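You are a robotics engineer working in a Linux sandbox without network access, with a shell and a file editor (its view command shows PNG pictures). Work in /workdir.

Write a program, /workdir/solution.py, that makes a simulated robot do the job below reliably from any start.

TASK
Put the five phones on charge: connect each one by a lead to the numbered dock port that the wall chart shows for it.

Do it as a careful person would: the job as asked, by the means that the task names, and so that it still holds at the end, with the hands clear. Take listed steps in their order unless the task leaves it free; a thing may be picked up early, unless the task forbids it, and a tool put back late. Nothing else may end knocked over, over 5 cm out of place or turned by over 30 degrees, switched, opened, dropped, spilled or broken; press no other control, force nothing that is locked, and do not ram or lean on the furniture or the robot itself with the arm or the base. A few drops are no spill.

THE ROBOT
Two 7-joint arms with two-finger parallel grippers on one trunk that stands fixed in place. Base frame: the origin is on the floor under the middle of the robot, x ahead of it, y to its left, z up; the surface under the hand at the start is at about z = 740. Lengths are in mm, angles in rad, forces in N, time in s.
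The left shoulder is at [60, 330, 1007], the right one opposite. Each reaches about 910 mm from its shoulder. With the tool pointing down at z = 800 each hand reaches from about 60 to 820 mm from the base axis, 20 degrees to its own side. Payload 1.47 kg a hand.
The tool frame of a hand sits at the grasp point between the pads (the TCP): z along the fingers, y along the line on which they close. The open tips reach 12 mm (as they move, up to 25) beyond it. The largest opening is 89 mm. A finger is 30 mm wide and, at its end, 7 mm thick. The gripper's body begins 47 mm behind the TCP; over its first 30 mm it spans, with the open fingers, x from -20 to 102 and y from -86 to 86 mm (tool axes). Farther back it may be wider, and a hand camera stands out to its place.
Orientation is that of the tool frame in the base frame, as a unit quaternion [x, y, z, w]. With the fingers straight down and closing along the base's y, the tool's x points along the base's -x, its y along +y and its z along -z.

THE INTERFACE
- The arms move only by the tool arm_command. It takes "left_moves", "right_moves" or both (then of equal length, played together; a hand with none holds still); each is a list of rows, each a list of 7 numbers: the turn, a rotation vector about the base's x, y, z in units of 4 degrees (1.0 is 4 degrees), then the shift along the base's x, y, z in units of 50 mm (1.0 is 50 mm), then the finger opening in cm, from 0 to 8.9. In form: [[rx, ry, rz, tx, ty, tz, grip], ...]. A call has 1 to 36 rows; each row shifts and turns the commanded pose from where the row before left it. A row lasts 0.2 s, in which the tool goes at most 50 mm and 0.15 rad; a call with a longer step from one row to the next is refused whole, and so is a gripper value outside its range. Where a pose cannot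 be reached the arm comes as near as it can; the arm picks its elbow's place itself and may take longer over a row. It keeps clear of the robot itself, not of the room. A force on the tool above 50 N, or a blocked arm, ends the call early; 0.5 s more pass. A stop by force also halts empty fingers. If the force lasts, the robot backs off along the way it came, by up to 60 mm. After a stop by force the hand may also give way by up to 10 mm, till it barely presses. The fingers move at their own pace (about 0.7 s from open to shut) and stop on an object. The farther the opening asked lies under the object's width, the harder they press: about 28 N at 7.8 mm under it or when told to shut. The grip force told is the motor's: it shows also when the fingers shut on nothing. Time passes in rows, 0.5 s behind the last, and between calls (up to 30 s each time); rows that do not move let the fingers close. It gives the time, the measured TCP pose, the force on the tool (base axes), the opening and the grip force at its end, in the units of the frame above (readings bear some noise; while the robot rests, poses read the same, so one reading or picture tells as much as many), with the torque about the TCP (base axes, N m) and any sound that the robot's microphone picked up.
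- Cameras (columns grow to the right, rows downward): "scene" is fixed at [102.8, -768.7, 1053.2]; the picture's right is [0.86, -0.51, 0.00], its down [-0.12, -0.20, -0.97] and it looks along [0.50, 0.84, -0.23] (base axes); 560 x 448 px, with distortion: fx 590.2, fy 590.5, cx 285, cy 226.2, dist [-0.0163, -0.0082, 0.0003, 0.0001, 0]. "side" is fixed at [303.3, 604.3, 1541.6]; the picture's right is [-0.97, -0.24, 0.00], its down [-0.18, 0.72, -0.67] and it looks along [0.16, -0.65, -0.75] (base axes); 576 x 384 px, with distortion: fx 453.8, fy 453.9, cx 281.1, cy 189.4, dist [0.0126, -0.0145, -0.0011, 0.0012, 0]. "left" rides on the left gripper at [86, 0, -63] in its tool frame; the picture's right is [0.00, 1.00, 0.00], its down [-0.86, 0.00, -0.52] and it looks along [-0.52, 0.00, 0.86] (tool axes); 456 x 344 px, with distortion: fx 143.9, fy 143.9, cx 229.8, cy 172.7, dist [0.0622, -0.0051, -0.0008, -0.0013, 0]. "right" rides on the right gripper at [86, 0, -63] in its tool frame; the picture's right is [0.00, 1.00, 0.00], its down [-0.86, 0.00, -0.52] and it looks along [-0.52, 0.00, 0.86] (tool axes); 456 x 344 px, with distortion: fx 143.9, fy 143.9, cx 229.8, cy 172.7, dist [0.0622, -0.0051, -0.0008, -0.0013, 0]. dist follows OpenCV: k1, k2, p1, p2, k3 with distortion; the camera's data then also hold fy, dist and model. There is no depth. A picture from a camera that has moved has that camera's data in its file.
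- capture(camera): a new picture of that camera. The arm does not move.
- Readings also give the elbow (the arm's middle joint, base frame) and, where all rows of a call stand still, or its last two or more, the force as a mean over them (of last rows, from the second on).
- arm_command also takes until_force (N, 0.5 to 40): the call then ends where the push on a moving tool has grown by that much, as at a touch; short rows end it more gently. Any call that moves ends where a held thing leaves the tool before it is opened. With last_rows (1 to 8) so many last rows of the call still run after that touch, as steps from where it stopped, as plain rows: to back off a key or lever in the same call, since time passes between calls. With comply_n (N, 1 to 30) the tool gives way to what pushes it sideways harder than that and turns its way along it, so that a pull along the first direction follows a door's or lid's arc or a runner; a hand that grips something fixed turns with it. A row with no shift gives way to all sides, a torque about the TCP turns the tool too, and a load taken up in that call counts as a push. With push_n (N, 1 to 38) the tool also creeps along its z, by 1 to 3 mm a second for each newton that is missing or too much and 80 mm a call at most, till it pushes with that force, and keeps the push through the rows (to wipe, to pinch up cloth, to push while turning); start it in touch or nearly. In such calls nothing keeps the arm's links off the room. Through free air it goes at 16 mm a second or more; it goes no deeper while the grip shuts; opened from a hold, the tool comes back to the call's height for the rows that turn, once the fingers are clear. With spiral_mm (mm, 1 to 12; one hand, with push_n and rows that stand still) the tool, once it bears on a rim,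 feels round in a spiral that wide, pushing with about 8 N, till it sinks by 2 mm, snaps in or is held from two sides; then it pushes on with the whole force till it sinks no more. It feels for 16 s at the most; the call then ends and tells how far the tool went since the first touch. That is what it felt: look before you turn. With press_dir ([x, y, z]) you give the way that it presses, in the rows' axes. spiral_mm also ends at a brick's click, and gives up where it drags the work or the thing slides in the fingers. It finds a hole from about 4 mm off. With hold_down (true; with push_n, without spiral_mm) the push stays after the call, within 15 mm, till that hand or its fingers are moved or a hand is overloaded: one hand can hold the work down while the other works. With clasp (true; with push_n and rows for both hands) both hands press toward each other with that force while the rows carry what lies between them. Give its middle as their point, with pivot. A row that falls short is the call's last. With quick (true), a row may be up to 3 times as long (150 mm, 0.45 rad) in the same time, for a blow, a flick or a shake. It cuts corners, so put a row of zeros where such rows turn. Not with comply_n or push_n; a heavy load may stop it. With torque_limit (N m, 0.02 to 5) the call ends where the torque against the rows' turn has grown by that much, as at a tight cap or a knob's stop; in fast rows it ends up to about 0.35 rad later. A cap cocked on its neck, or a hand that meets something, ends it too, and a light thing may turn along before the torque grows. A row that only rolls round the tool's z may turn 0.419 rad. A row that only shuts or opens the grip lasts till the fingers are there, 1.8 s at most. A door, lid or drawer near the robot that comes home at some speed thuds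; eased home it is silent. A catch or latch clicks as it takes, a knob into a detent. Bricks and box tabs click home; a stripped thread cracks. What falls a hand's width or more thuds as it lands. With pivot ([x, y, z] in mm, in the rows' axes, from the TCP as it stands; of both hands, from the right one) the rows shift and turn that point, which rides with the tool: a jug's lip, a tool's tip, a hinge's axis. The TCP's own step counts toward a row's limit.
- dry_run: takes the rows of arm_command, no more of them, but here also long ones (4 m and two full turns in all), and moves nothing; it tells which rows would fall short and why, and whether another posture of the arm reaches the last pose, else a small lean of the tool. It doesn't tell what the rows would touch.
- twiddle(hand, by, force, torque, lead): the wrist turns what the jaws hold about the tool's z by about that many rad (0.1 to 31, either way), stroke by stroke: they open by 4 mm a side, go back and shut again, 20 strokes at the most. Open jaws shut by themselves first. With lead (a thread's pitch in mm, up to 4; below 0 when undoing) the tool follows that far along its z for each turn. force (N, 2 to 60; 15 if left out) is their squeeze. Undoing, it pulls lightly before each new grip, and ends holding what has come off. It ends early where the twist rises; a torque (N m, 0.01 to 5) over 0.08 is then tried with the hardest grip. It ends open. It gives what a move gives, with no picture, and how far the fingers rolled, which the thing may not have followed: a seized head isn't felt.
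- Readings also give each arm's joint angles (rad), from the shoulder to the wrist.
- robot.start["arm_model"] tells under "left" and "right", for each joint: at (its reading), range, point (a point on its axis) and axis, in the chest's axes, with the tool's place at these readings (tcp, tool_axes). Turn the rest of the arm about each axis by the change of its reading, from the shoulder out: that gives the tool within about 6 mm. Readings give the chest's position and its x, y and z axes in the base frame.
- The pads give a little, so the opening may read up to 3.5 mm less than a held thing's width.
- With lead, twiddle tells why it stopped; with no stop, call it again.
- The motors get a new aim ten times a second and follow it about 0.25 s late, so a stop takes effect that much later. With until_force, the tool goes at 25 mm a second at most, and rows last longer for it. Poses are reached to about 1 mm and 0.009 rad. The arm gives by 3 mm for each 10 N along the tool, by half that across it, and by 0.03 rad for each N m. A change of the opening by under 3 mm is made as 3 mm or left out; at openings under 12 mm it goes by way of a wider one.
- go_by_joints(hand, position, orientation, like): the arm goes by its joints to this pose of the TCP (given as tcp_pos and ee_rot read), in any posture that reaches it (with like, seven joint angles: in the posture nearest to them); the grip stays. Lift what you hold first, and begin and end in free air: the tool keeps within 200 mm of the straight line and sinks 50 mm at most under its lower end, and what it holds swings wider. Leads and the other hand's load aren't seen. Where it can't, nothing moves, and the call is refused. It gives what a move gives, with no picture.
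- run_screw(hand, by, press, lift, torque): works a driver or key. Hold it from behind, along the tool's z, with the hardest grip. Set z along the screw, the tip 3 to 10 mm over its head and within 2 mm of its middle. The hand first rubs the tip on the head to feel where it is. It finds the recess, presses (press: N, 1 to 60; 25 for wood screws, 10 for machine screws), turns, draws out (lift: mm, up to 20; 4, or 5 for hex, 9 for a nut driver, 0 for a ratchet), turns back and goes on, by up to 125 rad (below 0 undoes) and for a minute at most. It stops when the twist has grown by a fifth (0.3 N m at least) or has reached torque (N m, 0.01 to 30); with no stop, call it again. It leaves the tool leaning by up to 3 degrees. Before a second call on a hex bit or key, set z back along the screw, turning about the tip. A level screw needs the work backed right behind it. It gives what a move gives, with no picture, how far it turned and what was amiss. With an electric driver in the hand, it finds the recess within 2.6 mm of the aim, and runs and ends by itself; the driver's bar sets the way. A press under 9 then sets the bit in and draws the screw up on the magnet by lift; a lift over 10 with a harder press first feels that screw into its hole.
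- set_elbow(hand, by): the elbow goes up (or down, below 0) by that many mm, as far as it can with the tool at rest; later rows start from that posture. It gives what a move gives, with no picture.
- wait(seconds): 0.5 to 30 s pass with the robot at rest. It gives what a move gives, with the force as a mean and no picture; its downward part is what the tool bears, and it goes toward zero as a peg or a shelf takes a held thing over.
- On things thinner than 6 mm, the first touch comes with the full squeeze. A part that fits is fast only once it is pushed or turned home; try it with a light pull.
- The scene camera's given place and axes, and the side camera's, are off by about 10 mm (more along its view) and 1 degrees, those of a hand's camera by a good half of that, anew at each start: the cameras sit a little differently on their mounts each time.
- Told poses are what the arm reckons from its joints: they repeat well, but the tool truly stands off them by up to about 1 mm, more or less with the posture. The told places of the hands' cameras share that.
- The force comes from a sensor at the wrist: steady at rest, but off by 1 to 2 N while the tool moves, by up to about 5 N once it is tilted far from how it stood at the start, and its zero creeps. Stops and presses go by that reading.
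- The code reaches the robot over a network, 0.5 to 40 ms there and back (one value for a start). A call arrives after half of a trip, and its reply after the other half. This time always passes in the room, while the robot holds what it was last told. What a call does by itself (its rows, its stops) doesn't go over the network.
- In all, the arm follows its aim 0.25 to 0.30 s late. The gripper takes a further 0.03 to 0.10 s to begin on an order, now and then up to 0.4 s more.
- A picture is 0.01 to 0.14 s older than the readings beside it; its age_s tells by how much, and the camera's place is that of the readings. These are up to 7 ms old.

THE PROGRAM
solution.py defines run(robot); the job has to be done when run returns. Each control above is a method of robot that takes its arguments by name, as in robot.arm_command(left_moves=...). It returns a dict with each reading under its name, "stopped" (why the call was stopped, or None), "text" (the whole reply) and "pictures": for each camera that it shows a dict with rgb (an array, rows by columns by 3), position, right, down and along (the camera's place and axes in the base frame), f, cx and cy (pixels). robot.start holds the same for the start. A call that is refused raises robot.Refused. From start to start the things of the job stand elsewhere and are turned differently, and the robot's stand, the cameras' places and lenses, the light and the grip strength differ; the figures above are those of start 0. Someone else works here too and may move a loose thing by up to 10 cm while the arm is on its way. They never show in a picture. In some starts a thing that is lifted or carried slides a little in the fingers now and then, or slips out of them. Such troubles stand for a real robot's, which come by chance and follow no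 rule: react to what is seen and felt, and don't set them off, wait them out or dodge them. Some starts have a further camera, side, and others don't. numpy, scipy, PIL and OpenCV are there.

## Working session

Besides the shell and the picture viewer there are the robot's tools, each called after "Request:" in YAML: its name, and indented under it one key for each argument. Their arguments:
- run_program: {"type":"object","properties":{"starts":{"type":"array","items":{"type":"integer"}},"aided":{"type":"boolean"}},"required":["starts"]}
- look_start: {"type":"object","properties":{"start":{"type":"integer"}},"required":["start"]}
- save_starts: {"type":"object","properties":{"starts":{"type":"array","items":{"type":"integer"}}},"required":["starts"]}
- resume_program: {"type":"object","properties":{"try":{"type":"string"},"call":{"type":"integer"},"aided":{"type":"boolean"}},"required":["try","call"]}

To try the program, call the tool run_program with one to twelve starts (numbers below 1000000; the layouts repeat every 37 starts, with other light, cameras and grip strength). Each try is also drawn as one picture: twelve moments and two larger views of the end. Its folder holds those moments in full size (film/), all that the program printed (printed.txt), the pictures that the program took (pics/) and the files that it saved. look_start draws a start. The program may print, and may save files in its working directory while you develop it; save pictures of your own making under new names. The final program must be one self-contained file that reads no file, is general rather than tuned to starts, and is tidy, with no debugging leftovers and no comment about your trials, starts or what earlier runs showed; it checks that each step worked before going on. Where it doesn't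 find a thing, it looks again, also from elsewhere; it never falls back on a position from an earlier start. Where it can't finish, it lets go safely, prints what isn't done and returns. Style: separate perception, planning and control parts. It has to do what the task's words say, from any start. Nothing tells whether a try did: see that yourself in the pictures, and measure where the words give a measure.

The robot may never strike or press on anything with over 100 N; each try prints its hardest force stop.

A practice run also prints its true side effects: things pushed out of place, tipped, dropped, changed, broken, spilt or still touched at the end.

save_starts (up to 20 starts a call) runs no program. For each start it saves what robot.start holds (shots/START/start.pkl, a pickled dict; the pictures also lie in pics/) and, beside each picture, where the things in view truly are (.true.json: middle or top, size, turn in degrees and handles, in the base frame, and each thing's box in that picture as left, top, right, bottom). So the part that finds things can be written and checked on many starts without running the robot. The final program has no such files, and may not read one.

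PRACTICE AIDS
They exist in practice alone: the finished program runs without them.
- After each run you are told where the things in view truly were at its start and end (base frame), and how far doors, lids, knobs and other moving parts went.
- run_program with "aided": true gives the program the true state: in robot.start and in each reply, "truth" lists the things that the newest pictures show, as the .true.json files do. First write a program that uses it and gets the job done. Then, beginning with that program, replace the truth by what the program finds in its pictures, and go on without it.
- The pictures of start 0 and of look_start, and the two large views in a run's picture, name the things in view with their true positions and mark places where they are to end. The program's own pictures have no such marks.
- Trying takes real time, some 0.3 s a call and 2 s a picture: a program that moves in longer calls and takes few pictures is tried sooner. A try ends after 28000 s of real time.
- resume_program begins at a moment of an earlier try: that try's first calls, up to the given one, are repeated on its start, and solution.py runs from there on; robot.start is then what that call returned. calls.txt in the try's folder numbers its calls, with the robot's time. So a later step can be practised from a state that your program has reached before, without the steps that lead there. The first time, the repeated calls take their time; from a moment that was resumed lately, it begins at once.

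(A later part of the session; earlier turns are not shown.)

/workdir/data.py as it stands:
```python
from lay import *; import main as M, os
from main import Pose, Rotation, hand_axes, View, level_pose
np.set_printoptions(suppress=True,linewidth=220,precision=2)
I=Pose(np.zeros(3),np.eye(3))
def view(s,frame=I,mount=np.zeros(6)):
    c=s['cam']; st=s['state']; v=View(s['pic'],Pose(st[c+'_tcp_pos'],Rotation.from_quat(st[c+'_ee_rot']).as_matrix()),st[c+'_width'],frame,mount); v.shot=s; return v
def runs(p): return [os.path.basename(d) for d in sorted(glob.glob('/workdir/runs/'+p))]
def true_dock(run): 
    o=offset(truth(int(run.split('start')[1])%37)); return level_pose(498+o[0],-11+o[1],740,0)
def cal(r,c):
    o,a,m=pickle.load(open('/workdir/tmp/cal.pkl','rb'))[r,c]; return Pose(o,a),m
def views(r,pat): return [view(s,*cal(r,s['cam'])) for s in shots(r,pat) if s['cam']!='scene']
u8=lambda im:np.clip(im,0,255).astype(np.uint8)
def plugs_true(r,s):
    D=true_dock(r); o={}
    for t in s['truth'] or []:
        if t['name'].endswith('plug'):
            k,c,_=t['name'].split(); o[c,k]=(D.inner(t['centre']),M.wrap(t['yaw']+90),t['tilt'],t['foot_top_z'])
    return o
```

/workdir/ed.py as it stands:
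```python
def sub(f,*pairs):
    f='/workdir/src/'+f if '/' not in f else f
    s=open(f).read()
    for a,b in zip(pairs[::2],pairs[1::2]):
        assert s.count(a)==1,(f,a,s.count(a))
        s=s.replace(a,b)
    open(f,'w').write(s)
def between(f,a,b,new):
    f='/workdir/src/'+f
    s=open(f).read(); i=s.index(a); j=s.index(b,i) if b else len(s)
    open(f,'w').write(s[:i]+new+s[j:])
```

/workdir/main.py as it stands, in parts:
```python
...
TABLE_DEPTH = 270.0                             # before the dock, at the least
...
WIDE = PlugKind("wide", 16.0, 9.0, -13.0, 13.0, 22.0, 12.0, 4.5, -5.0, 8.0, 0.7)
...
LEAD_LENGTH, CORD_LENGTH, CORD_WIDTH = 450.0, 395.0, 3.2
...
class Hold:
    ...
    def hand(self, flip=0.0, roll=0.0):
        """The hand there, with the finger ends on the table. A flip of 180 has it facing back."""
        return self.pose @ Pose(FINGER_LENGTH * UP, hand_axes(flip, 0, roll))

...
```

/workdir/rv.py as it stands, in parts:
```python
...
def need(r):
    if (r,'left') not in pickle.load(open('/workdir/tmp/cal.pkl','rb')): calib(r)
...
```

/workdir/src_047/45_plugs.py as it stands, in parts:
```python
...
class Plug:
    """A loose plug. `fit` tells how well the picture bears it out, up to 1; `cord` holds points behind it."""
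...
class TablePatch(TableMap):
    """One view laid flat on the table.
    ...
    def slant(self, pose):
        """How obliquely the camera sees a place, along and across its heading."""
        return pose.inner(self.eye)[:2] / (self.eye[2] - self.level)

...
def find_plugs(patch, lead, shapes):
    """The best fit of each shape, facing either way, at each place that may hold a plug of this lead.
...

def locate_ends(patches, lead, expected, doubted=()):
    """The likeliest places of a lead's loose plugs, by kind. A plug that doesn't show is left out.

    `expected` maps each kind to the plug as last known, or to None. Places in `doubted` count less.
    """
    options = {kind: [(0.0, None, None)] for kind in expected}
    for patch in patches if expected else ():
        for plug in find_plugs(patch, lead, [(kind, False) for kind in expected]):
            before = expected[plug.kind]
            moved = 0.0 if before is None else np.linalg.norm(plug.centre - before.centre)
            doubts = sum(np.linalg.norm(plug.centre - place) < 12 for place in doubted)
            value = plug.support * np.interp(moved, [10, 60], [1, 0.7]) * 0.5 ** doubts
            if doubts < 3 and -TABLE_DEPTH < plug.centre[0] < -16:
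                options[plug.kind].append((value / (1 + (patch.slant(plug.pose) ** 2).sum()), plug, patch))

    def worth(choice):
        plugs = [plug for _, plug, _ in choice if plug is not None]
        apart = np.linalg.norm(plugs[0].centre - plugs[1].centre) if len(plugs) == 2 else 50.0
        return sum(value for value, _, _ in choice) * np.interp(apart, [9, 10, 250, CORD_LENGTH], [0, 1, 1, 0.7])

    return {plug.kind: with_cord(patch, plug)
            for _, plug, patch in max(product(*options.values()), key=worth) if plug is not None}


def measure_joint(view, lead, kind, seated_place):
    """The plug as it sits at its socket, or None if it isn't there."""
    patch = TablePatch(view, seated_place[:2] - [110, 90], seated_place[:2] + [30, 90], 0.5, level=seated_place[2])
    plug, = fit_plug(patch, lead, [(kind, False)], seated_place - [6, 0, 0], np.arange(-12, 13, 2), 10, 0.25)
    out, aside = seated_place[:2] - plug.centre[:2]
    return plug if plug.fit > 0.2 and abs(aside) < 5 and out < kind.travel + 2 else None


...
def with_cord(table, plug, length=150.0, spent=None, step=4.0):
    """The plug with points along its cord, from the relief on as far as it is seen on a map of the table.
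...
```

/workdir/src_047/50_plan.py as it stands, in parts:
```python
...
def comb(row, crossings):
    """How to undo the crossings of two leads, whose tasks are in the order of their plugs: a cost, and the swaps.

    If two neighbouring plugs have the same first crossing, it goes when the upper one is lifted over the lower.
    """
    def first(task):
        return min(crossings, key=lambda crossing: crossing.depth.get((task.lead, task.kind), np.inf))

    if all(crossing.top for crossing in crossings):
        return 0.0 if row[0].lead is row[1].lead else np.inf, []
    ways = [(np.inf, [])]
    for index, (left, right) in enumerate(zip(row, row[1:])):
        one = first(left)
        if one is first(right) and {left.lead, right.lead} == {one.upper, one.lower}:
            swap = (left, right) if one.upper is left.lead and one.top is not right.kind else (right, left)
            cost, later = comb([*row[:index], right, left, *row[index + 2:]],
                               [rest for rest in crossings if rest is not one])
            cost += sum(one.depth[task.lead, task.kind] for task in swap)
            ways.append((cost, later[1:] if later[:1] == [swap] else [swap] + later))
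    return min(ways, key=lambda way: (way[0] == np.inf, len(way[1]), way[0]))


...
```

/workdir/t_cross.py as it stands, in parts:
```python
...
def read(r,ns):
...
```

```bash
cd /workdir && grep -n "STATE" runs/047_start476/log.txt | cut -c1-330 | tail -12; cat t_plan.py | head -80; ls dev; cat mk.py
```

```text
1022:STATE whS -72,275,2 | whW -73,329,0 | blS -78,164,-6 | blW -101,215,-10 | piS -75,52,32 WRONG(array([-151.6,  141. ,    4.2]), -157.0) | piW -154,139,24 WRONG(array([-73.9,  52.6,   4.2]), -147.0)
1053:STATE whS -72,275,2 | whW -73,329,0 | blS -78,164,-6 | blW -101,215,-10 | piS -84,75,42 WRONG(array([-150.6,  142. ,    4.2]), -153.0) | piW -152,141,26 WRONG(array([-81.8,  75.7,   4.2]), -138.0)
1084:STATE whS -72,275,0 | whW -73,329,0 | blS -78,164,-6 | blW -101,215,-10 | piS -71,36,26 WRONG(array([-150.6,  142. ,    4.2]), -152.0) | piW -152,141,28 WRONG(array([-71. ,  36.6,   4.2]), -153.0)
1111:STATE whS -72,276,2 | whW -73,329,0 | blW -101,216,-8 WRONG(array([-76.2, 229.7,   4.2]), 18.0) | piS -71,36,26 WRONG(array([-149.6,  143. ,    4.2]), -148.0) | piW -152,141,28 WRONG(array([-71. ,  36.6,   4.2]), -153.0)
1116:STATE whS -72,275,0 | whW -72,328,-2 | blW -78,228,16 | piS -71,36,26 WRONG(array([-149.6,  143. ,    4.2]), -148.0) | piW -152,141,28 WRONG(array([-71. ,  36.6,   4.2]), -153.0)
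1133:STATE whS -73,275,0 | whW -73,329,4 | blW -124,209,-0 WRONG(array([-108.2,  222.8,    4.2]), 37.0) | piS -71,36,26 WRONG(array([-149.6,  144. ,    4.2]), -146.0) | piW -152,141,28 WRONG(array([-71. ,  36.6,   4.2]), -153.0)
1157:STATE whW -72,328,-2 | blW -109,222,36 | piS -71,36,26 WRONG(array([-149.6,  144. ,    4.2]), -146.0) | piW -152,141,28 WRONG(array([-71. ,  36.6,   4.2]), -153.0)
1183:STATE blW -109,222,36 WRONG(array([-106.2,  226.8,    4.2]), 42.0) | piS -71,36,26 WRONG(array([-148.6,  145. ,    4.2]), -142.0) | piW -152,141,28 WRONG(array([-71. ,  36.6,   4.2]), -152.0)
1211:STATE blW -107,255,12 | piS -72,36,28 WRONG(array([-147.5,  145.9,    4.2]), -143.0) | piW -149,144,40 WRONG(array([-71. ,  36.6,   4.2]), -151.0)
1239:STATE piS -72,36,28 WRONG(array([-147.5,  145.9,    4.2]), -142.0) | piW -149,144,40 WRONG(array([-71. ,  36.6,   4.2]), -151.0)
1267:STATE piS -63,60,32 WRONG(array([-146.5,  146.9,    4.2]), -145.0) | piW -149,145,40 WRONG(array([-61.9,  60.6,   4.2]), -145.0)
1298:STATE piS -101,35,20 WRONG(array([-146.5,  146.9,    4.2]), -144.0) | piW -149,146,40 WRONG(array([-101. ,   35.8,    4.2]), -159.0)
from data import *
import glob,time
bays=[M.Bay(None,0,w) for w in (9,9.2,9.7,8.7,4.1)]
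nm=lambda x:x.lead.name[:2]+x.kind.name[0].upper()
def sim(n,plugs,above):
    T=M.plan_tasks(bays,[1,3,0,4,2],plugs); t0=time.time()
    for x in T: x.under=above[x.lead]
    rel=' '.join(f'{u.name[:2]}/{l.name[:2]}' for l in above for u in above[l])
    for x in T: x.plug=[p for p in plugs if p.lead is x.lead and p.kind is x.kind][0]
    out=[]
    while True:
        x,pl=M.next_to_spread(T)
        if x is None: break
        cr=M.crossed(x,pl,T); sq=M.squeeze(x,pl,T)
        for o in cr: o.under|={x.lead}-{o.lead}
        x.shifts+=1; out.append(nm(x).lower()+(f'@{pl.centre[0]:.0f},{pl.centre[1]:.0f}' if pl.centre[1]!=x.lane else '')+''.join('/'+nm(o)+'!!!'*(o.lead in x.under) for o in cr)+(f'~{sq:.0f}' if sq>3 else '')); x.plug=pl
    out.append('|')
    for x in T: x.shifts=0
    for i in range(30):
        x,pl=M.next_step(T)
        if x is None: break
        out.append(nm(x) if pl is None else nm(x).lower()+f'{pl.centre[0]:.0f},{pl.centre[1]:.0f}')
        if pl is None: x.joined=True; x.plug=None
        else: x.plug=pl; x.shifts+=1
    print(n,rel,f'[{len(out)-1} {time.time()-t0:.0f}s]',*out)
L={l.name:l for l in M.LEADS}; K={k.name:k for k in (M.WIDE,M.SLIM,M.ROUND)}
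for f in sorted(glob.glob('tmp/lay_*.pkl')):
    plugs,A=pickle.load(open(f,'rb'))
    for p in plugs: p.lead=L[p.lead.name]; p.kind=K[p.kind.name]
    sim(int(f.split('start')[1][:-4])%37,plugs,{L[l.name]:{L[u.name] for u in A[l]} for l in A})
__pycache__
aided1.py
collect.py
dbg.py
exp.py
one.py
roll.py
roll2.py
skew.py
snag.py
surv.py
wrap.py
import glob,sys
def source(): return '\n\n\n'.join(open(f).read().strip('\n') for f in sorted(glob.glob('/workdir/src/*.py')))+'\n'
open('/workdir/main.py','w').write(source())
if len(sys.argv)>1:
    open('/workdir/solution.py','w').write(source()+''.join(open(f'/workdir/dev/{a}.py').read() for a in sys.argv[1:] if a!='final'))
```

```bash
cd /workdir && cat > e1.py <<'EOF'
from ed import *
between('src/45_plugs.py', '''    options = {kind: [(0.0, None, None)] for kind in expected}''', '''def measure_joint(''', '''    options = {kind: [(0.0, 0.0, None, None)] for kind in expected}
    for patch in patches if expected else ():
        for plug in find_plugs(patch, lead, [(kind, False) for kind in expected]):
            doubts = sum(np.linalg.norm(plug.centre - place) < 12 for place in doubted)
            if doubts < 3 and -TABLE_DEPTH < plug.centre[0] < -16:
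                value = plug.support * 0.5 ** doubts / (1 + (patch.slant(plug.pose) ** 2).sum())
                stayed = {kind: 1.0 if before is None
                          else np.interp(np.linalg.norm(plug.centre - before.centre), [10, 60], [1, 0.7])
                          for kind, before in expected.items()}
                options[plug.kind].append((value * stayed[plug.kind], value * max(stayed.values()), plug, patch))

    def worth(choice):
        as_expected, as_either_end, plugs, _ = zip(*choice)
        if len(plugs) < 2 or any(plug is None for plug in plugs):
            return sum(as_expected)
        apart = np.linalg.norm(plugs[0].centre - plugs[1].centre)
        return (max(sum(as_expected), 0.88 * sum(as_either_end))    # the two ends may have been mixed up before
                * np.interp(apart, [9, 10, 250, CORD_LENGTH], [0, 1, 1, 0.7]))

    best = max(product(*options.values()), key=worth) if expected else ()
    return {plug.kind: with_cord(patch, plug) for _, _, plug, patch in best if plug is not None}


''')
sub('src/50_plan.py', '''    If two neighbouring plugs have the same first crossing, it goes when the upper one is lifted over the lower.
    """''', '''    If two neighbouring plugs have the same first crossing, it goes when the upper one is lifted over the lower.
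    In the end, each lead's wide plug has to be its left one.
    """''',
'''        return 0.0 if row[0].lead is row[1].lead else np.inf, []
''', '''        reversed_leads = [(left, right) for left, right in (row[:2], row[2:]) if right.kind is WIDE]
        return 0.0 if row[0].lead is row[1].lead else np.inf, reversed_leads
''')
EOF
cat ed.py; python e1.py && python mk.py dbg wrap && grep -h "TANGLE comb" runs/*/log.txt -H | awk -F'[/:]' '{split($2,a,"start"); $1=""; print a[2]%37, $0}' | sort -n | cut -c1-150; cat t_comb.py; cat dev/wrap.py | head -120
```

```text
def sub(f,*pairs):
    f='/workdir/src/'+f if '/' not in f else f
    s=open(f).read()
    for a,b in zip(pairs[::2],pairs[1::2]):
        assert s.count(a)==1,(f,a,s.count(a))
        s=s.replace(a,b)
    open(f,'w').write(s)
def between(f,a,b,new):
    f='/workdir/src/'+f
    s=open(f).read(); i=s.index(a); j=s.index(b,i) if b else len(s)
    open(f,'w').write(s[:i]+new+s[j:])
from t_cross import *
# comb on the cached second studies
for r in [x for p in sys.argv[1:] for x in runs(p)]:
    need(r)
    for ns in [n for n in studies(r) if n][1:]:
        f=f'/workdir/tmp/study_{r}_{ns[0]}.pkl'
        V=[views(r,f'{n:03d}_*')[0] for n in ns]
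        P=[M.TablePatch(v,(-280,v.hand.origin[1]-150),(0,v.hand.origin[1]+150),.8) for v in V]
        T={}
        for v in V: T.update(plugs_true(r,v.shot))
        plugs=[]
        for l in M.LEADS:
            plugs+=M.locate_ends(P[:-4],l,{k:M.Plug(l,k,T[l.name,k.name][0]*[1,1,0],0) for k in (M.WIDE,l.phone_plug)}).values()
        C=M.find_crossings(P,plugs); tasks=[M.Task(p.lead,p.kind,None,'',0,plug=p) for p in plugs]
        n=lambda t:t.lead.name[:2]+t.kind.name[0].upper()
        print(r,ns[0],*[f"{c.upper.name[:2]}/{c.lower.name[:2]}:{c.depth[c.upper,M.WIDE]:.0f},{c.depth[c.lower,M.WIDE]:.0f}"+'?'*int(c.sure<.8) for c in C],'=>',[[n(u)+'/'+n(l) for u,l in s] for s in M.hooked_pairs(tasks,C).values()])


# ---- development recorder
import sys as _sys, pickle as _pickle, traceback as _tb, time as _time
class _Rec:
    def __init__(s, robot):
        s.r = robot; s.start = robot.start; s.Refused = robot.Refused; s.n = 0; s.calls = 0; s.last = robot.start; s.tag = ''; s.truth = {}
        for t in robot.start.get('truth') or []: s.truth[t['name']] = t
    def __getattr__(s, name):
        f = getattr(s.r, name)
        def call(**k):
            try: r = f(**k)
            except s.Refused as e:
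                print('   REFUSED', name, str(e)[:300]); raise
            s.calls += 1
            for t in r.get('truth') or []: s.truth[t['name']] = t
            if name == 'capture':
                s.n += 1; c = k['camera']
                tag = s.tag or _sys._getframe(2).f_code.co_name
                _pickle.dump(dict(pic=r['pictures'][c], truth=r.get('truth'), state={a: b for a, b in s.last.items() if a not in ('pictures', 'text', 'truth')}, cam=c, tag=tag), open(f'shot_{s.n:03d}_{c}_{tag}.pkl', 'wb'))
                print(f'   #{s.calls} shot {s.n} {c} {tag}')
            elif name == 'dry_run': print('   dry', r['text'][:200])
            else:
                s.last = r; h = k.get('hand') or ('left' if 'left_moves' in k else 'right')
                R = Rotation.from_quat(r[h + '_ee_rot']).as_matrix() @ np.diag([-1., 1, -1])
                ex = [l for l in r['text'].split('\n') if l and not l.startswith(('left_', 'right_', 'chest', 'time_s', 'right joints', 'left joints', 'stops so far'))]
                ex = ['TOUCH' if 'changed by as much' in l else l for l in ex]
                print(f"   #{s.calls} {name[:3]} {h[0]} t{r['time_s']:.0f}", r[h + '_tcp_pos'], Rotation.from_matrix(R).as_euler('ZYX', degrees=True).round(1).tolist(), 'F', r.get(h + '_mean force', r[h + '_contact_force']), 'w', r[h + '_width'], 'q', np.round(r[h + '_joint angles'], 1).tolist() if name != 'arm_command' else round(r[h + '_joint angles'][6], 1), ' | '.join(ex)[:160])
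            return r
        return call
_run = globals().get('run')
def run(robot):
    _sys.stdout = open('log.txt', 'w', buffering=1); t0 = _time.time()
    try: (globals().get('dev_run') or _run)(_Rec(robot))
    except Exception: _tb.print_exc(file=_sys.stdout)
    print('REAL', round(_time.time() - t0), 'cpu', round(_time.process_time()))Traceback (most recent call last):
  File "/workdir/e1.py", line 2, in <module>
    between('src/45_plugs.py', '''    options = {kind: [(0.0, None, None)] for kind in expected}''', '''def measure_joint(''', '''    options = {kind: [(0.0, 0.0, None, None)] for kind in expected}
    ~~~~~~~^^^^^^^^^^^^^^^^^^^^^^^^^^^^^^^^^^^^^^^^^^^^^^^^^^^^^^^^^^^^^^^^^^^^^^^^^^^^^^^^^^^^^^^^^^^^^^^^^^^^^^^^^^^^^^^^^^^^^^^^^^^^^^^^^^^^^^^^^^^^^^^^^^^^^^^^^^^^^^^^^^^^^^^^^^^^^^^^^^^^^^^^^^
        for patch in patches if expected else ():
        ^^^^^^^^^^^^^^^^^^^^^^^^^^^^^^^^^^^^^^^^^
    ...<20 lines>...
    
    
    ''')
    ^^^^
  File "/workdir/ed.py", line 10, in between
    s=open(f).read(); i=s.index(a); j=s.index(b,i) if b else len(s)
      ~~~~^^^
FileNotFoundError: [Errno 2] No such file or directory: '/workdir/src/src/45_plugs.py'
```

```bash
cd /workdir && sed -i "s#'src/45_plugs.py'#'45_plugs.py'#; s#'src/50_plan.py'#'50_plan.py'#" e1.py && python e1.py && python mk.py dbg wrap && grep -H "TANGLE comb" runs/*/log.txt | sed 's#runs/##; s#/log.txt:TANGLE comb##' | awk '{split($1,a,"start"); print a[2]%37, $0}' | sort -n | cut -c1-150; cat data.py | head -60
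```

```text
0 028_start222 whS/blW blW/whS
0 044_start333 whS/blW blW/whS
2 027_start187 blW/whS whS/blW
2 027_start187 piW/puS puS/piW
2 047_start335 blW/whS whS/blW
2 047_start335 piW/puS puS/piW
3 028_start225 blW/whS whS/blW
3 047_start336 blW/whS whS/blW
5 028_start227 whS/blW blW/whS
5 047_start338 whS/blW blW/whS
6 028_start228 grW/piS piS/grW
6 047_start339 grW/piS piS/grW
8 028_start230 puS/piW piW/puS
8 047_start341 puS/piW piW/puS
10 027_start195 whS/blW whW/blW whS/blS blS/whW
10 044_start343 blS/whW whW/blS
10 044_start343 whS/blW whW/blW whS/blS blS/whW
10 044_start343 whW/blS whW/blW blS/whS whS/blW
13 028_start235 piS/grW grW/piS
13 044_start309 piS/grW grW/piS
16 029_start238 blW/whS whS/blW
21 027_start169 piW/puS puS/piW
23 029_start245 piW/puS puS/piW
27 029_start249 blW/whS whS/blW
27 042_start323 blW/whS whS/blW
27 044_start360 blW/whS whS/blW
28 026_start176 blW/whS blW/whW blS/whS whW/blS
28 026_start176 piS/grW grW/piS
28 027_start213 blW/whS blW/whW blS/whS whW/blS
28 027_start213 piS/grW grW/piS
28 042_start324 blW/whS blW/whW blS/whS whW/blS
28 042_start324 piS/grW grW/piS
32 045_start328 piS/piW piS/puS piS/puW piW/puS puW/piW
32 045_start365 piS/piW piS/puS piS/puW piW/puS puW/piW
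32 045_start402 piS/piW piS/puS piS/puW piW/puS puW/piW
32 045_start439 piS/piW piS/puS piS/puW piW/puS puW/piW
32 047_start439 piS/piW piS/puS piS/puW piW/puS puW/piW
32 047_start476 piS/piW piS/puS piS/puW piW/puS puW/piW
36 027_start184 whS/blW blW/whS
36 044_start332 whS/blW blW/whS
from lay import *; import main as M, os
from main import Pose, Rotation, hand_axes, View, level_pose
np.set_printoptions(suppress=True,linewidth=220,precision=2)
I=Pose(np.zeros(3),np.eye(3))
def view(s,frame=I,mount=np.zeros(6)):
    c=s['cam']; st=s['state']; v=View(s['pic'],Pose(st[c+'_tcp_pos'],Rotation.from_quat(st[c+'_ee_rot']).as_matrix()),st[c+'_width'],frame,mount); v.shot=s; return v
def runs(p): return [os.path.basename(d) for d in sorted(glob.glob('/workdir/runs/'+p))]
def true_dock(run): 
    o=offset(truth(int(run.split('start')[1])%37)); return level_pose(498+o[0],-11+o[1],740,0)
def cal(r,c):
    o,a,m=pickle.load(open('/workdir/tmp/cal.pkl','rb'))[r,c]; return Pose(o,a),m
def views(r,pat): return [view(s,*cal(r,s['cam'])) for s in shots(r,pat) if s['cam']!='scene']
u8=lambda im:np.clip(im,0,255).astype(np.uint8)
def plugs_true(r,s):
    D=true_dock(r); o={}
    for t in s['truth'] or []:
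        if t['name'].endswith('plug'):
            k,c,_=t['name'].split(); o[c,k]=(D.inner(t['centre']),M.wrap(t['yaw']+90),t['tilt'],t['foot_top_z'])
    return o
```

```bash
cd /workdir && sed -n 1,30p t_cross.py | cut -c1-200; cat > t_mix.py <<'EOF'
from t_cross import *
import re,functools
old=open('src_047/45_plugs.py').read(); i=old.index('def locate_ends'); j=old.index('def measure_joint')
exec(old[i:j].replace('def locate_ends','def locate_old'),M.__dict__)
raw=M.find_plugs; cache={}
def fp(p,l,s):
    k=(id(p),l.name)
    if k not in cache: cache[k]=raw(p,l,s)
    return cache[k]
M.find_plugs=fp
for r in [x for p in sys.argv[1:] for x in runs(p)]:
    need(r); stat={}
    for v in views(r,'*_inspect')[::2]:
        c=v.hand.origin[:2]-[45,0]; P=M.TablePatch(v,c-[130,140],c+[130,140],.5); cache.clear(); T=plugs_true(r,v.shot)
        for l in M.LEADS:
            ks=(M.WIDE,l.phone_plug)
            if not all((l.name,k.name) in T and T[l.name,k.name][0][2]<15 for k in ks): continue
            if min(abs(T[l.name,k.name][0][1]-c[1]) for k in ks)>60: continue
            for mode,order in (('right',ks),('mixed',ks[::-1])):
                E={k:M.Plug(l,k,T[l.name,o.name][0]*[1,1,0],0) for k,o in zip(ks,order)}
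                for nm,f in (('old',M.locate_old),('new',M.locate_ends)):
                    F=f([P],l,E); ok=all(np.linalg.norm((p.centre-T[l.name,k.name][0])[:2])<12 for k,p in F.items())
                    s=stat.setdefault((mode,nm),[0,0]); s[0]+=ok; s[1]+=1
    print(r,stat,flush=True)
EOF
(timeout 280 python t_mix.py '047_start4*' > tmp/m1.txt 2>&1 &) ; timeout 280 python t_mix.py 044_start343 042_start324 044_start328 > tmp/m2.txt 2>&1; sleep 5; cat tmp/m1.txt tmp/m2.txt
```

```text
from rv import *
# crossings of each study_tangle survey (the shots just before each TANGLE line)
def studies(r):
    shots_=[]; 
    for l in open(f'/workdir/runs/{r}/log.txt'):
        m=re.match(r'\s+#\d+ shot (\d+) \w+ (\w+)',l)
        if m: shots_=shots_+[int(m[1])] if m[2]=='survey' else []
        if l.startswith('TANGLE'): yield shots_; shots_=[]
def read(r,ns):
    f=f'/workdir/tmp/study_{r}_{ns[0]}.pkl'
    if os.path.exists(f): return pickle.load(open(f,'rb'))
    V=[views(r,f'{n:03d}_*')[0] for n in ns]
    P=[M.TablePatch(v,(-280,v.hand.origin[1]-150),(0,v.hand.origin[1]+150),.8) for v in V]
    T={}
    for v in V: T.update(plugs_true(r,v.shot))
    mos=M.Mosaic(P); out={}
    for l in M.LEADS:
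        exp={k:M.Plug(l,k,T[l.name,k.name][0]*[1,1,0],0) for k in (M.WIDE,l.phone_plug)}
        e=M.locate_ends(P[:-4],l,exp)
        if len(e)==2: line=M.whole_lead(mos,[e[M.WIDE],e[l.phone_plug]]); out[l.name]=(line,mos.sample(mos.colour,line[None])[0])
    res=(out,u8(mos.colour*150),mos.low,mos.step); pickle.dump(res,open(f,'wb')); return res
def cross(A,B):
    (first,c1),(second,c2)=A,B
    def sides(line, points):
        along, offset = np.diff(line, axis=0)[:, None], points - line[:-1, None]
        return np.sign(along[..., 0] * offset[..., 1] - along[..., 1] * offset[..., 0])
    def least_kept(colour, other_colour, index):
        own, foreign = np.median(colour, axis=0), np.median(other_colour, axis=0)
        return ((colour[max(index - 12, 0):index + 13] - foreign) @ (own - foreign)).min() / np.sum((own - foreign) ** 2)
    turns = np.diff(sides(first, second), axis=1) / 2
047_start439 {('right', 'old'): [41, 41], ('right', 'new'): [41, 41], ('mixed', 'old'): [11, 41], ('mixed', 'new'): [35, 41]}
047_start476 {('right', 'old'): [40, 42], ('right', 'new'): [40, 42], ('mixed', 'old'): [13, 42], ('mixed', 'new'): [35, 42]}
044_start343 {('right', 'old'): [63, 63], ('right', 'new'): [63, 63], ('mixed', 'old'): [11, 63], ('mixed', 'new'): [53, 63]}
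042_start324 {('right', 'old'): [40, 40], ('right', 'new'): [40, 40], ('mixed', 'old'): [17, 40], ('mixed', 'new'): [36, 40]}
044_start328 {('right', 'old'): [14, 17], ('right', 'new'): [14, 17], ('mixed', 'old'): [7, 17], ('mixed', 'new'): [13, 17]}
```

```bash
cd /workdir && cp -r src src_048 && python mk.py dbg wrap && python -c "import ast;ast.parse(open('solution.py').read())"
```

```text
(no output)
```

Request:
run_program:
  starts: [513,550,587,624,454,472]
  aided: true

```text
start 513: the program ran to its end; ended at 1837 s after 918 calls; force stops 0; side effects: none; picture: runs/048_start513/film.png
truly, at the start (base frame, mm): white charging lead middle [384.0, 377.0, 742.0]; wide white plug middle [505.0, 393.0, 744.0], turned -107.0 degrees; slim white plug middle [489.0, 342.0, 744.0], turned -107.0 degrees; black charging lead middle [374.0, 276.0, 742.0]; wide black plug middle [482.0, 230.0, 744.0], turned -126.0 degrees; slim black plug middle [450.0, 187.0, 744.0], turned -126.0 degrees; purple charging lead middle [352.0, 54.0, 743.0]; wide purple plug middle [438.0, 122.0, 744.0], turned -74.0 degrees; slim purple plug middle [476.0, 77.0, 744.0], turned -68.0 degrees; pink charging lead middle [356.0, 52.0, 745.0]; wide pink plug middle [468.0, 40.0, 744.0], turned 87.0 degrees; slim pink plug middle [454.0, -4.0, 744.0], turned 58.0 degrees; grey charging lead middle [367.0, -37.0, 743.0]; wide grey plug middle [474.0, -86.0, 744.0], turned -127.0 degrees; round grey plug middle [444.0, -132.0, 744.0], turned -127.0 degrees; yellow cased phone middle [610.0, -67.0, 789.0], turned -90.0 degrees
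truly, at the end (base frame, mm): white charging lead middle [445.0, 276.0, 760.0]; wide white plug middle [534.0, 193.0, 760.0], turned -90.0 degrees; slim white plug middle [538.0, 349.0, 789.0], turned -89.0 degrees; black charging lead middle [464.0, 117.0, 763.0]; wide black plug middle [534.0, -15.0, 760.0], turned -90.0 degrees; slim black plug middle [538.0, 245.0, 789.0], turned -89.0 degrees; purple charging lead middle [443.0, -20.0, 758.0]; wide purple plug middle [534.0, -119.0, 760.0], turned -91.0 degrees; slim purple plug middle [538.0, 38.0, 789.0], turned -90.0 degrees; pink charging lead middle [442.0, 214.0, 760.0]; wide pink plug middle [534.0, 297.0, 760.0], turned 90.0 degrees; slim pink plug middle [538.0, 141.0, 789.0], turned 90.0 degrees; grey charging lead middle [434.0, -11.0, 754.0]; wide grey plug middle [534.0, 89.0, 760.0], turned -90.0 degrees; round grey plug middle [541.0, -67.0, 789.0], turned -90.0 degrees; dust brush middle [312.0, 530.0, 784.0], turned -90.0 degrees

start 550: the program ran to its end; ended at 3041 s after 1529 calls; force stops 0; side effects: none; picture: runs/048_start550/film.png
truly, at the start (base frame, mm): white charging lead middle [384.0, 376.0, 742.0]; wide white plug middle [505.0, 393.0, 744.0], turned -107.0 degrees; slim white plug middle [489.0, 341.0, 744.0], turned -107.0 degrees; black charging lead middle [374.0, 276.0, 742.0]; wide black plug middle [482.0, 230.0, 744.0], turned -127.0 degrees; slim black plug middle [450.0, 186.0, 744.0], turned -127.0 degrees; purple charging lead middle [352.0, 54.0, 743.0]; wide purple plug middle [438.0, 121.0, 744.0], turned -74.0 degrees; slim purple plug middle [476.0, 77.0, 744.0], turned -68.0 degrees; pink charging lead middle [356.0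, 52.0, 745.0]; wide pink plug middle [468.0, 40.0, 744.0], turned 87.0 degrees; slim pink plug middle [454.0, -4.0, 744.0], turned 58.0 degrees; grey charging lead middle [367.0, -37.0, 743.0]; wide grey plug middle [474.0, -86.0, 744.0], turned -127.0 degrees; round grey plug middle [444.0, -132.0, 744.0], turned -127.0 degrees; screen spray middle [312.0, 417.0, 793.0], turned -90.0 degrees
truly, at the end (base frame, mm): white charging lead middle [366.0, 368.0, 742.0]; wide white plug middle [478.0, 417.0, 744.0], turned -93.0 degrees; slim white plug middle [475.0, 364.0, 744.0], turned -90.0 degrees; black charging lead middle [341.0, 250.0, 742.0]; wide black plug middle [426.0, 299.0, 744.0], turned -90.0 degrees; slim black plug middle [475.0, 245.0, 744.0], turned -88.0 degrees; purple charging lead middle [455.0, -3.0, 761.0]; wide purple plug middle [534.0, -118.0, 760.0], turned -92.0 degrees; slim purple plug middle [538.0, 37.0, 788.0], turned -90.0 degrees; pink charging lead middle [412.0, 53.0, 753.0]; wide pink plug middle [356.0, 145.0, 745.0], turned -158.0 degrees; slim pink plug middle [473.0, 155.0, 747.0], turned -157.0 degrees; grey charging lead middle [432.0, 0.0, 755.0]; wide grey plug middle [534.0, 89.0, 760.0], turned -91.0 degrees; round grey plug middle [541.0, -66.0, 789.0], turned -90.0 degrees; dust brush middle [312.0, 530.0, 784.0], turned -90.0 degrees

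start 587: the program ran to its end; ended at 2138 s after 1120 calls; force stops 1, the hardest at 50 N; side effects: none; picture: runs/048_start587/film.png
truly, at the start (base frame, mm): white charging lead middle [384.0, 377.0, 742.0]; wide white plug middle [505.0, 393.0, 744.0], turned -107.0 degrees; slim white plug middle [489.0, 342.0, 744.0], turned -107.0 degrees; black charging lead middle [374.0, 276.0, 742.0]; wide black plug middle [482.0, 230.0, 744.0], turned -126.0 degrees; slim black plug middle [450.0, 187.0, 744.0], turned -126.0 degrees; purple charging lead middle [352.0, 54.0, 743.0]; wide purple plug middle [438.0, 122.0, 744.0], turned -74.0 degrees; slim purple plug middle [476.0, 77.0, 744.0], turned -68.0 degrees; pink charging lead middle [356.0, 52.0, 745.0]; wide pink plug middle [468.0, 40.0, 744.0], turned 87.0 degrees; slim pink plug middle [454.0, -4.0, 744.0], turned 58.0 degrees; grey charging lead middle [367.0, -37.0, 743.0]; wide grey plug middle [474.0, -86.0, 744.0], turned -127.0 degrees; round grey plug middle [444.0, -132.0, 744.0], turned -127.0 degrees; yellow cased phone middle [610.0, -67.0, 789.0], turned -90.0 degrees
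truly, at the end (base frame, mm): white charging lead middle [366.0, 368.0, 742.0]; wide white plug middle [477.0, 418.0, 744.0], turned -93.0 degrees; slim white plug middle [475.0, 365.0, 744.0], turned -90.0 degrees; black charging lead middle [335.0, 251.0, 742.0]; wide black plug middle [423.0, 297.0, 744.0], turned -90.0 degrees; slim black plug middle [468.0, 246.0, 744.0], turned -84.0 degrees; purple charging lead middle [325.0, 110.0, 742.0]; wide purple plug middle [465.0, 92.0, 744.0], turned -105.0 degrees; slim purple plug middle [383.0, 26.0, 744.0], turned -106.0 degrees; pink charging lead middle [372.0, 189.0, 744.0]; wide pink plug middle [486.0, 213.0, 744.0], turned 98.0 degrees; slim pink plug middle [474.0, 149.0, 744.0], turned 80.0 degrees; grey charging lead middle [292.0, 32.0, 743.0]; wide grey plug middle [417.0, 12.0, 745.0], turned -100.0 degrees; round grey plug middle [390.0, 2.0, 744.0], turned -88.0 degrees; dust brush middle [312.0, 530.0, 784.0], turned -90.0 degrees

start 624: the program ran to its end; ended at 1642 s after 818 calls; force stops 0; side effects: none; picture: runs/048_start624/film.png
truly, at the start (base frame, mm): white charging lead middle [384.0, 376.0, 742.0]; wide white plug middle [505.0, 393.0, 744.0], turned -107.0 degrees; slim white plug middle [489.0, 341.0, 744.0], turned -107.0 degrees; black charging lead middle [374.0, 276.0, 742.0]; wide black plug middle [482.0, 230.0, 744.0], turned -127.0 degrees; slim black plug middle [450.0, 186.0, 744.0], turned -127.0 degrees; purple charging lead middle [352.0, 54.0, 743.0]; wide purple plug middle [438.0, 121.0, 744.0], turned -74.0 degrees; slim purple plug middle [476.0, 77.0, 744.0], turned -68.0 degrees; pink charging lead middle [356.0, 52.0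, 745.0]; wide pink plug middle [468.0, 40.0, 744.0], turned 87.0 degrees; slim pink plug middle [454.0, -4.0, 744.0], turned 58.0 degrees; grey charging lead middle [367.0, -37.0, 743.0]; wide grey plug middle [474.0, -86.0, 744.0], turned -127.0 degrees; round grey plug middle [444.0, -132.0, 744.0], turned -127.0 degrees; screen spray middle [312.0, 417.0, 793.0], turned -90.0 degrees
truly, at the end (base frame, mm): white charging lead middle [445.0, 276.0, 760.0]; wide white plug middle [534.0, 193.0, 760.0], turned -90.0 degrees; slim white plug middle [538.0, 348.0, 789.0], turned -89.0 degrees; black charging lead middle [464.0, 117.0, 763.0]; wide black plug middle [534.0, -15.0, 760.0], turned -90.0 degrees; slim black plug middle [538.0, 245.0, 789.0], turned -89.0 degrees; purple charging lead middle [443.0, -20.0, 758.0]; wide purple plug middle [534.0, -119.0, 760.0], turned -91.0 degrees; slim purple plug middle [538.0, 37.0, 789.0], turned -90.0 degrees; pink charging lead middle [442.0, 215.0, 760.0]; wide pink plug middle [534.0, 297.0, 760.0], turned 90.0 degrees; slim pink plug middle [538.0, 141.0, 789.0], turned 89.0 degrees; grey charging lead middle [434.0, -11.0, 754.0]; wide grey plug middle [534.0, 89.0, 760.0], turned -90.0 degrees; round grey plug middle [541.0, -67.0, 789.0], turned -90.0 degrees; screen spray middle [312.0, 417.0, 793.0], turned -90.0 degrees

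start 454: the program ran to its end; ended at 2271 s after 1194 calls; force stops 0; side effects: none; picture: runs/048_start454/film.png
truly, at the start (base frame, mm): white charging lead middle [348.0, 118.0, 743.0]; wide white plug middle [463.0, 140.0, 745.0], turned -91.0 degrees; slim white plug middle [461.0, 92.0, 744.0], turned -91.0 degrees; black charging lead middle [416.0, 121.0, 743.0]; wide black plug middle [530.0, 96.0, 744.0], turned -113.0 degrees; slim black plug middle [508.0, 46.0, 744.0], turned -115.0 degrees; purple charging lead middle [436.0, -44.0, 743.0]; wide purple plug middle [536.0, -15.0, 744.0], turned -68.0 degrees; slim purple plug middle [556.0, -65.0, 744.0], turned -68.0 degrees; pink charging lead middle [367.0, -84.0, 742.0]; wide pink plug middle [473.0, -32.0, 744.0], turned -77.0 degrees; slim pink plug middle [485.0, -84.0, 744.0], turned -77.0 degrees; grey charging lead middle [371.0, -304.0, 742.0]; wide grey plug middle [445.0, -212.0, 744.0], turned -53.0 degrees; round grey plug middle [481.0, -253.0, 744.0], turned -53.0 degrees; screen spray middle [362.0, 267.0, 793.0], turned -90.0 degrees
truly, at the end (base frame, mm): white charging lead middle [513.0, -33.0, 764.0]; wide white plug middle [584.0, -165.0, 760.0], turned -90.0 degrees; slim white plug middle [588.0, 95.0, 789.0], turned -89.0 degrees; black charging lead middle [494.0, 120.0, 760.0]; wide black plug middle [584.0, 43.0, 760.0], turned -90.0 degrees; slim black plug middle [588.0, 199.0, 789.0], turned -89.0 degrees; purple charging lead middle [484.0, 89.0, 757.0]; wide purple plug middle [584.0, 147.0, 760.0], turned -89.0 degrees; slim purple plug middle [588.0, -9.0, 789.0], turned -90.0 degrees; pink charging lead middle [493.0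, -170.0, 758.0]; wide pink plug middle [584.0, -269.0, 760.0], turned -91.0 degrees; slim pink plug middle [588.0, -113.0, 789.0], turned -90.0 degrees; grey charging lead middle [484.0, -162.0, 753.0]; wide grey plug middle [584.0, -61.0, 760.0], turned -90.0 degrees; round grey plug middle [591.0, -217.0, 789.0], turned -90.0 degrees; swab tube middle [362.0, 433.0, 780.0], turned -90.0 degrees

start 472: the program ran to its end; ended at 1809 s after 920 calls; force stops 0; side effects: none; picture: runs/048_start472/film.png
truly, at the start (base frame, mm): white charging lead middle [326.0, 188.0, 743.0]; wide white plug middle [411.0, 266.0, 744.0], turned -68.0 degrees; slim white plug middle [440.0, 218.0, 744.0], turned -59.0 degrees; black charging lead middle [298.0, 172.0, 744.0]; wide black plug middle [416.0, 158.0, 745.0], turned -110.0 degrees; slim black plug middle [396.0, 108.0, 744.0], turned -109.0 degrees; purple charging lead middle [313.0, 42.0, 742.0]; wide purple plug middle [431.0, 48.0, 744.0], turned -100.0 degrees; slim purple plug middle [421.0, -5.0, 744.0], turned -100.0 degrees; pink charging lead middle [334.0, -146.0, 743.0]; wide pink plug middle [435.0, -77.0, 744.0], turned -66.0 degrees; slim pink plug middle [444.0, -130.0, 744.0], turned -66.0 degrees; grey charging lead middle [337.0, -213.0, 743.0]; wide grey plug middle [449.0, -177.0, 744.0], turned -82.0 degrees; round grey plug middle [458.0, -230.0, 744.0], turned -86.0 degrees; yellow cased phone middle [560.0, -167.0, 789.0], turned -90.0 degrees
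truly, at the end (base frame, mm): white charging lead middle [412.0, 13.0, 766.0]; wide white plug middle [484.0, -115.0, 760.0], turned -90.0 degrees; slim white plug middle [488.0, 145.0, 789.0], turned -89.0 degrees; black charging lead middle [393.0, 174.0, 760.0]; wide black plug middle [484.0, 93.0, 760.0], turned -90.0 degrees; slim black plug middle [488.0, 249.0, 789.0], turned -89.0 degrees; purple charging lead middle [378.0, 114.0, 757.0]; wide purple plug middle [484.0, 197.0, 760.0], turned -89.0 degrees; slim purple plug middle [488.0, 41.0, 789.0], turned -90.0 degrees; pink charging lead middle [394.0, -129.0, 757.0]; wide pink plug middle [484.0, -219.0, 760.0], turned -90.0 degrees; slim pink plug middle [488.0, -63.0, 789.0], turned -90.0 degrees; grey charging lead middle [385.0, -113.0, 754.0]; wide grey plug middle [484.0, -11.0, 760.0], turned -89.0 degrees; round grey plug middle [491.0, -167.0, 789.0], turned -90.0 degrees; white caddy middle [447.0, 467.0, 753.0], turned -90.0 degrees
```

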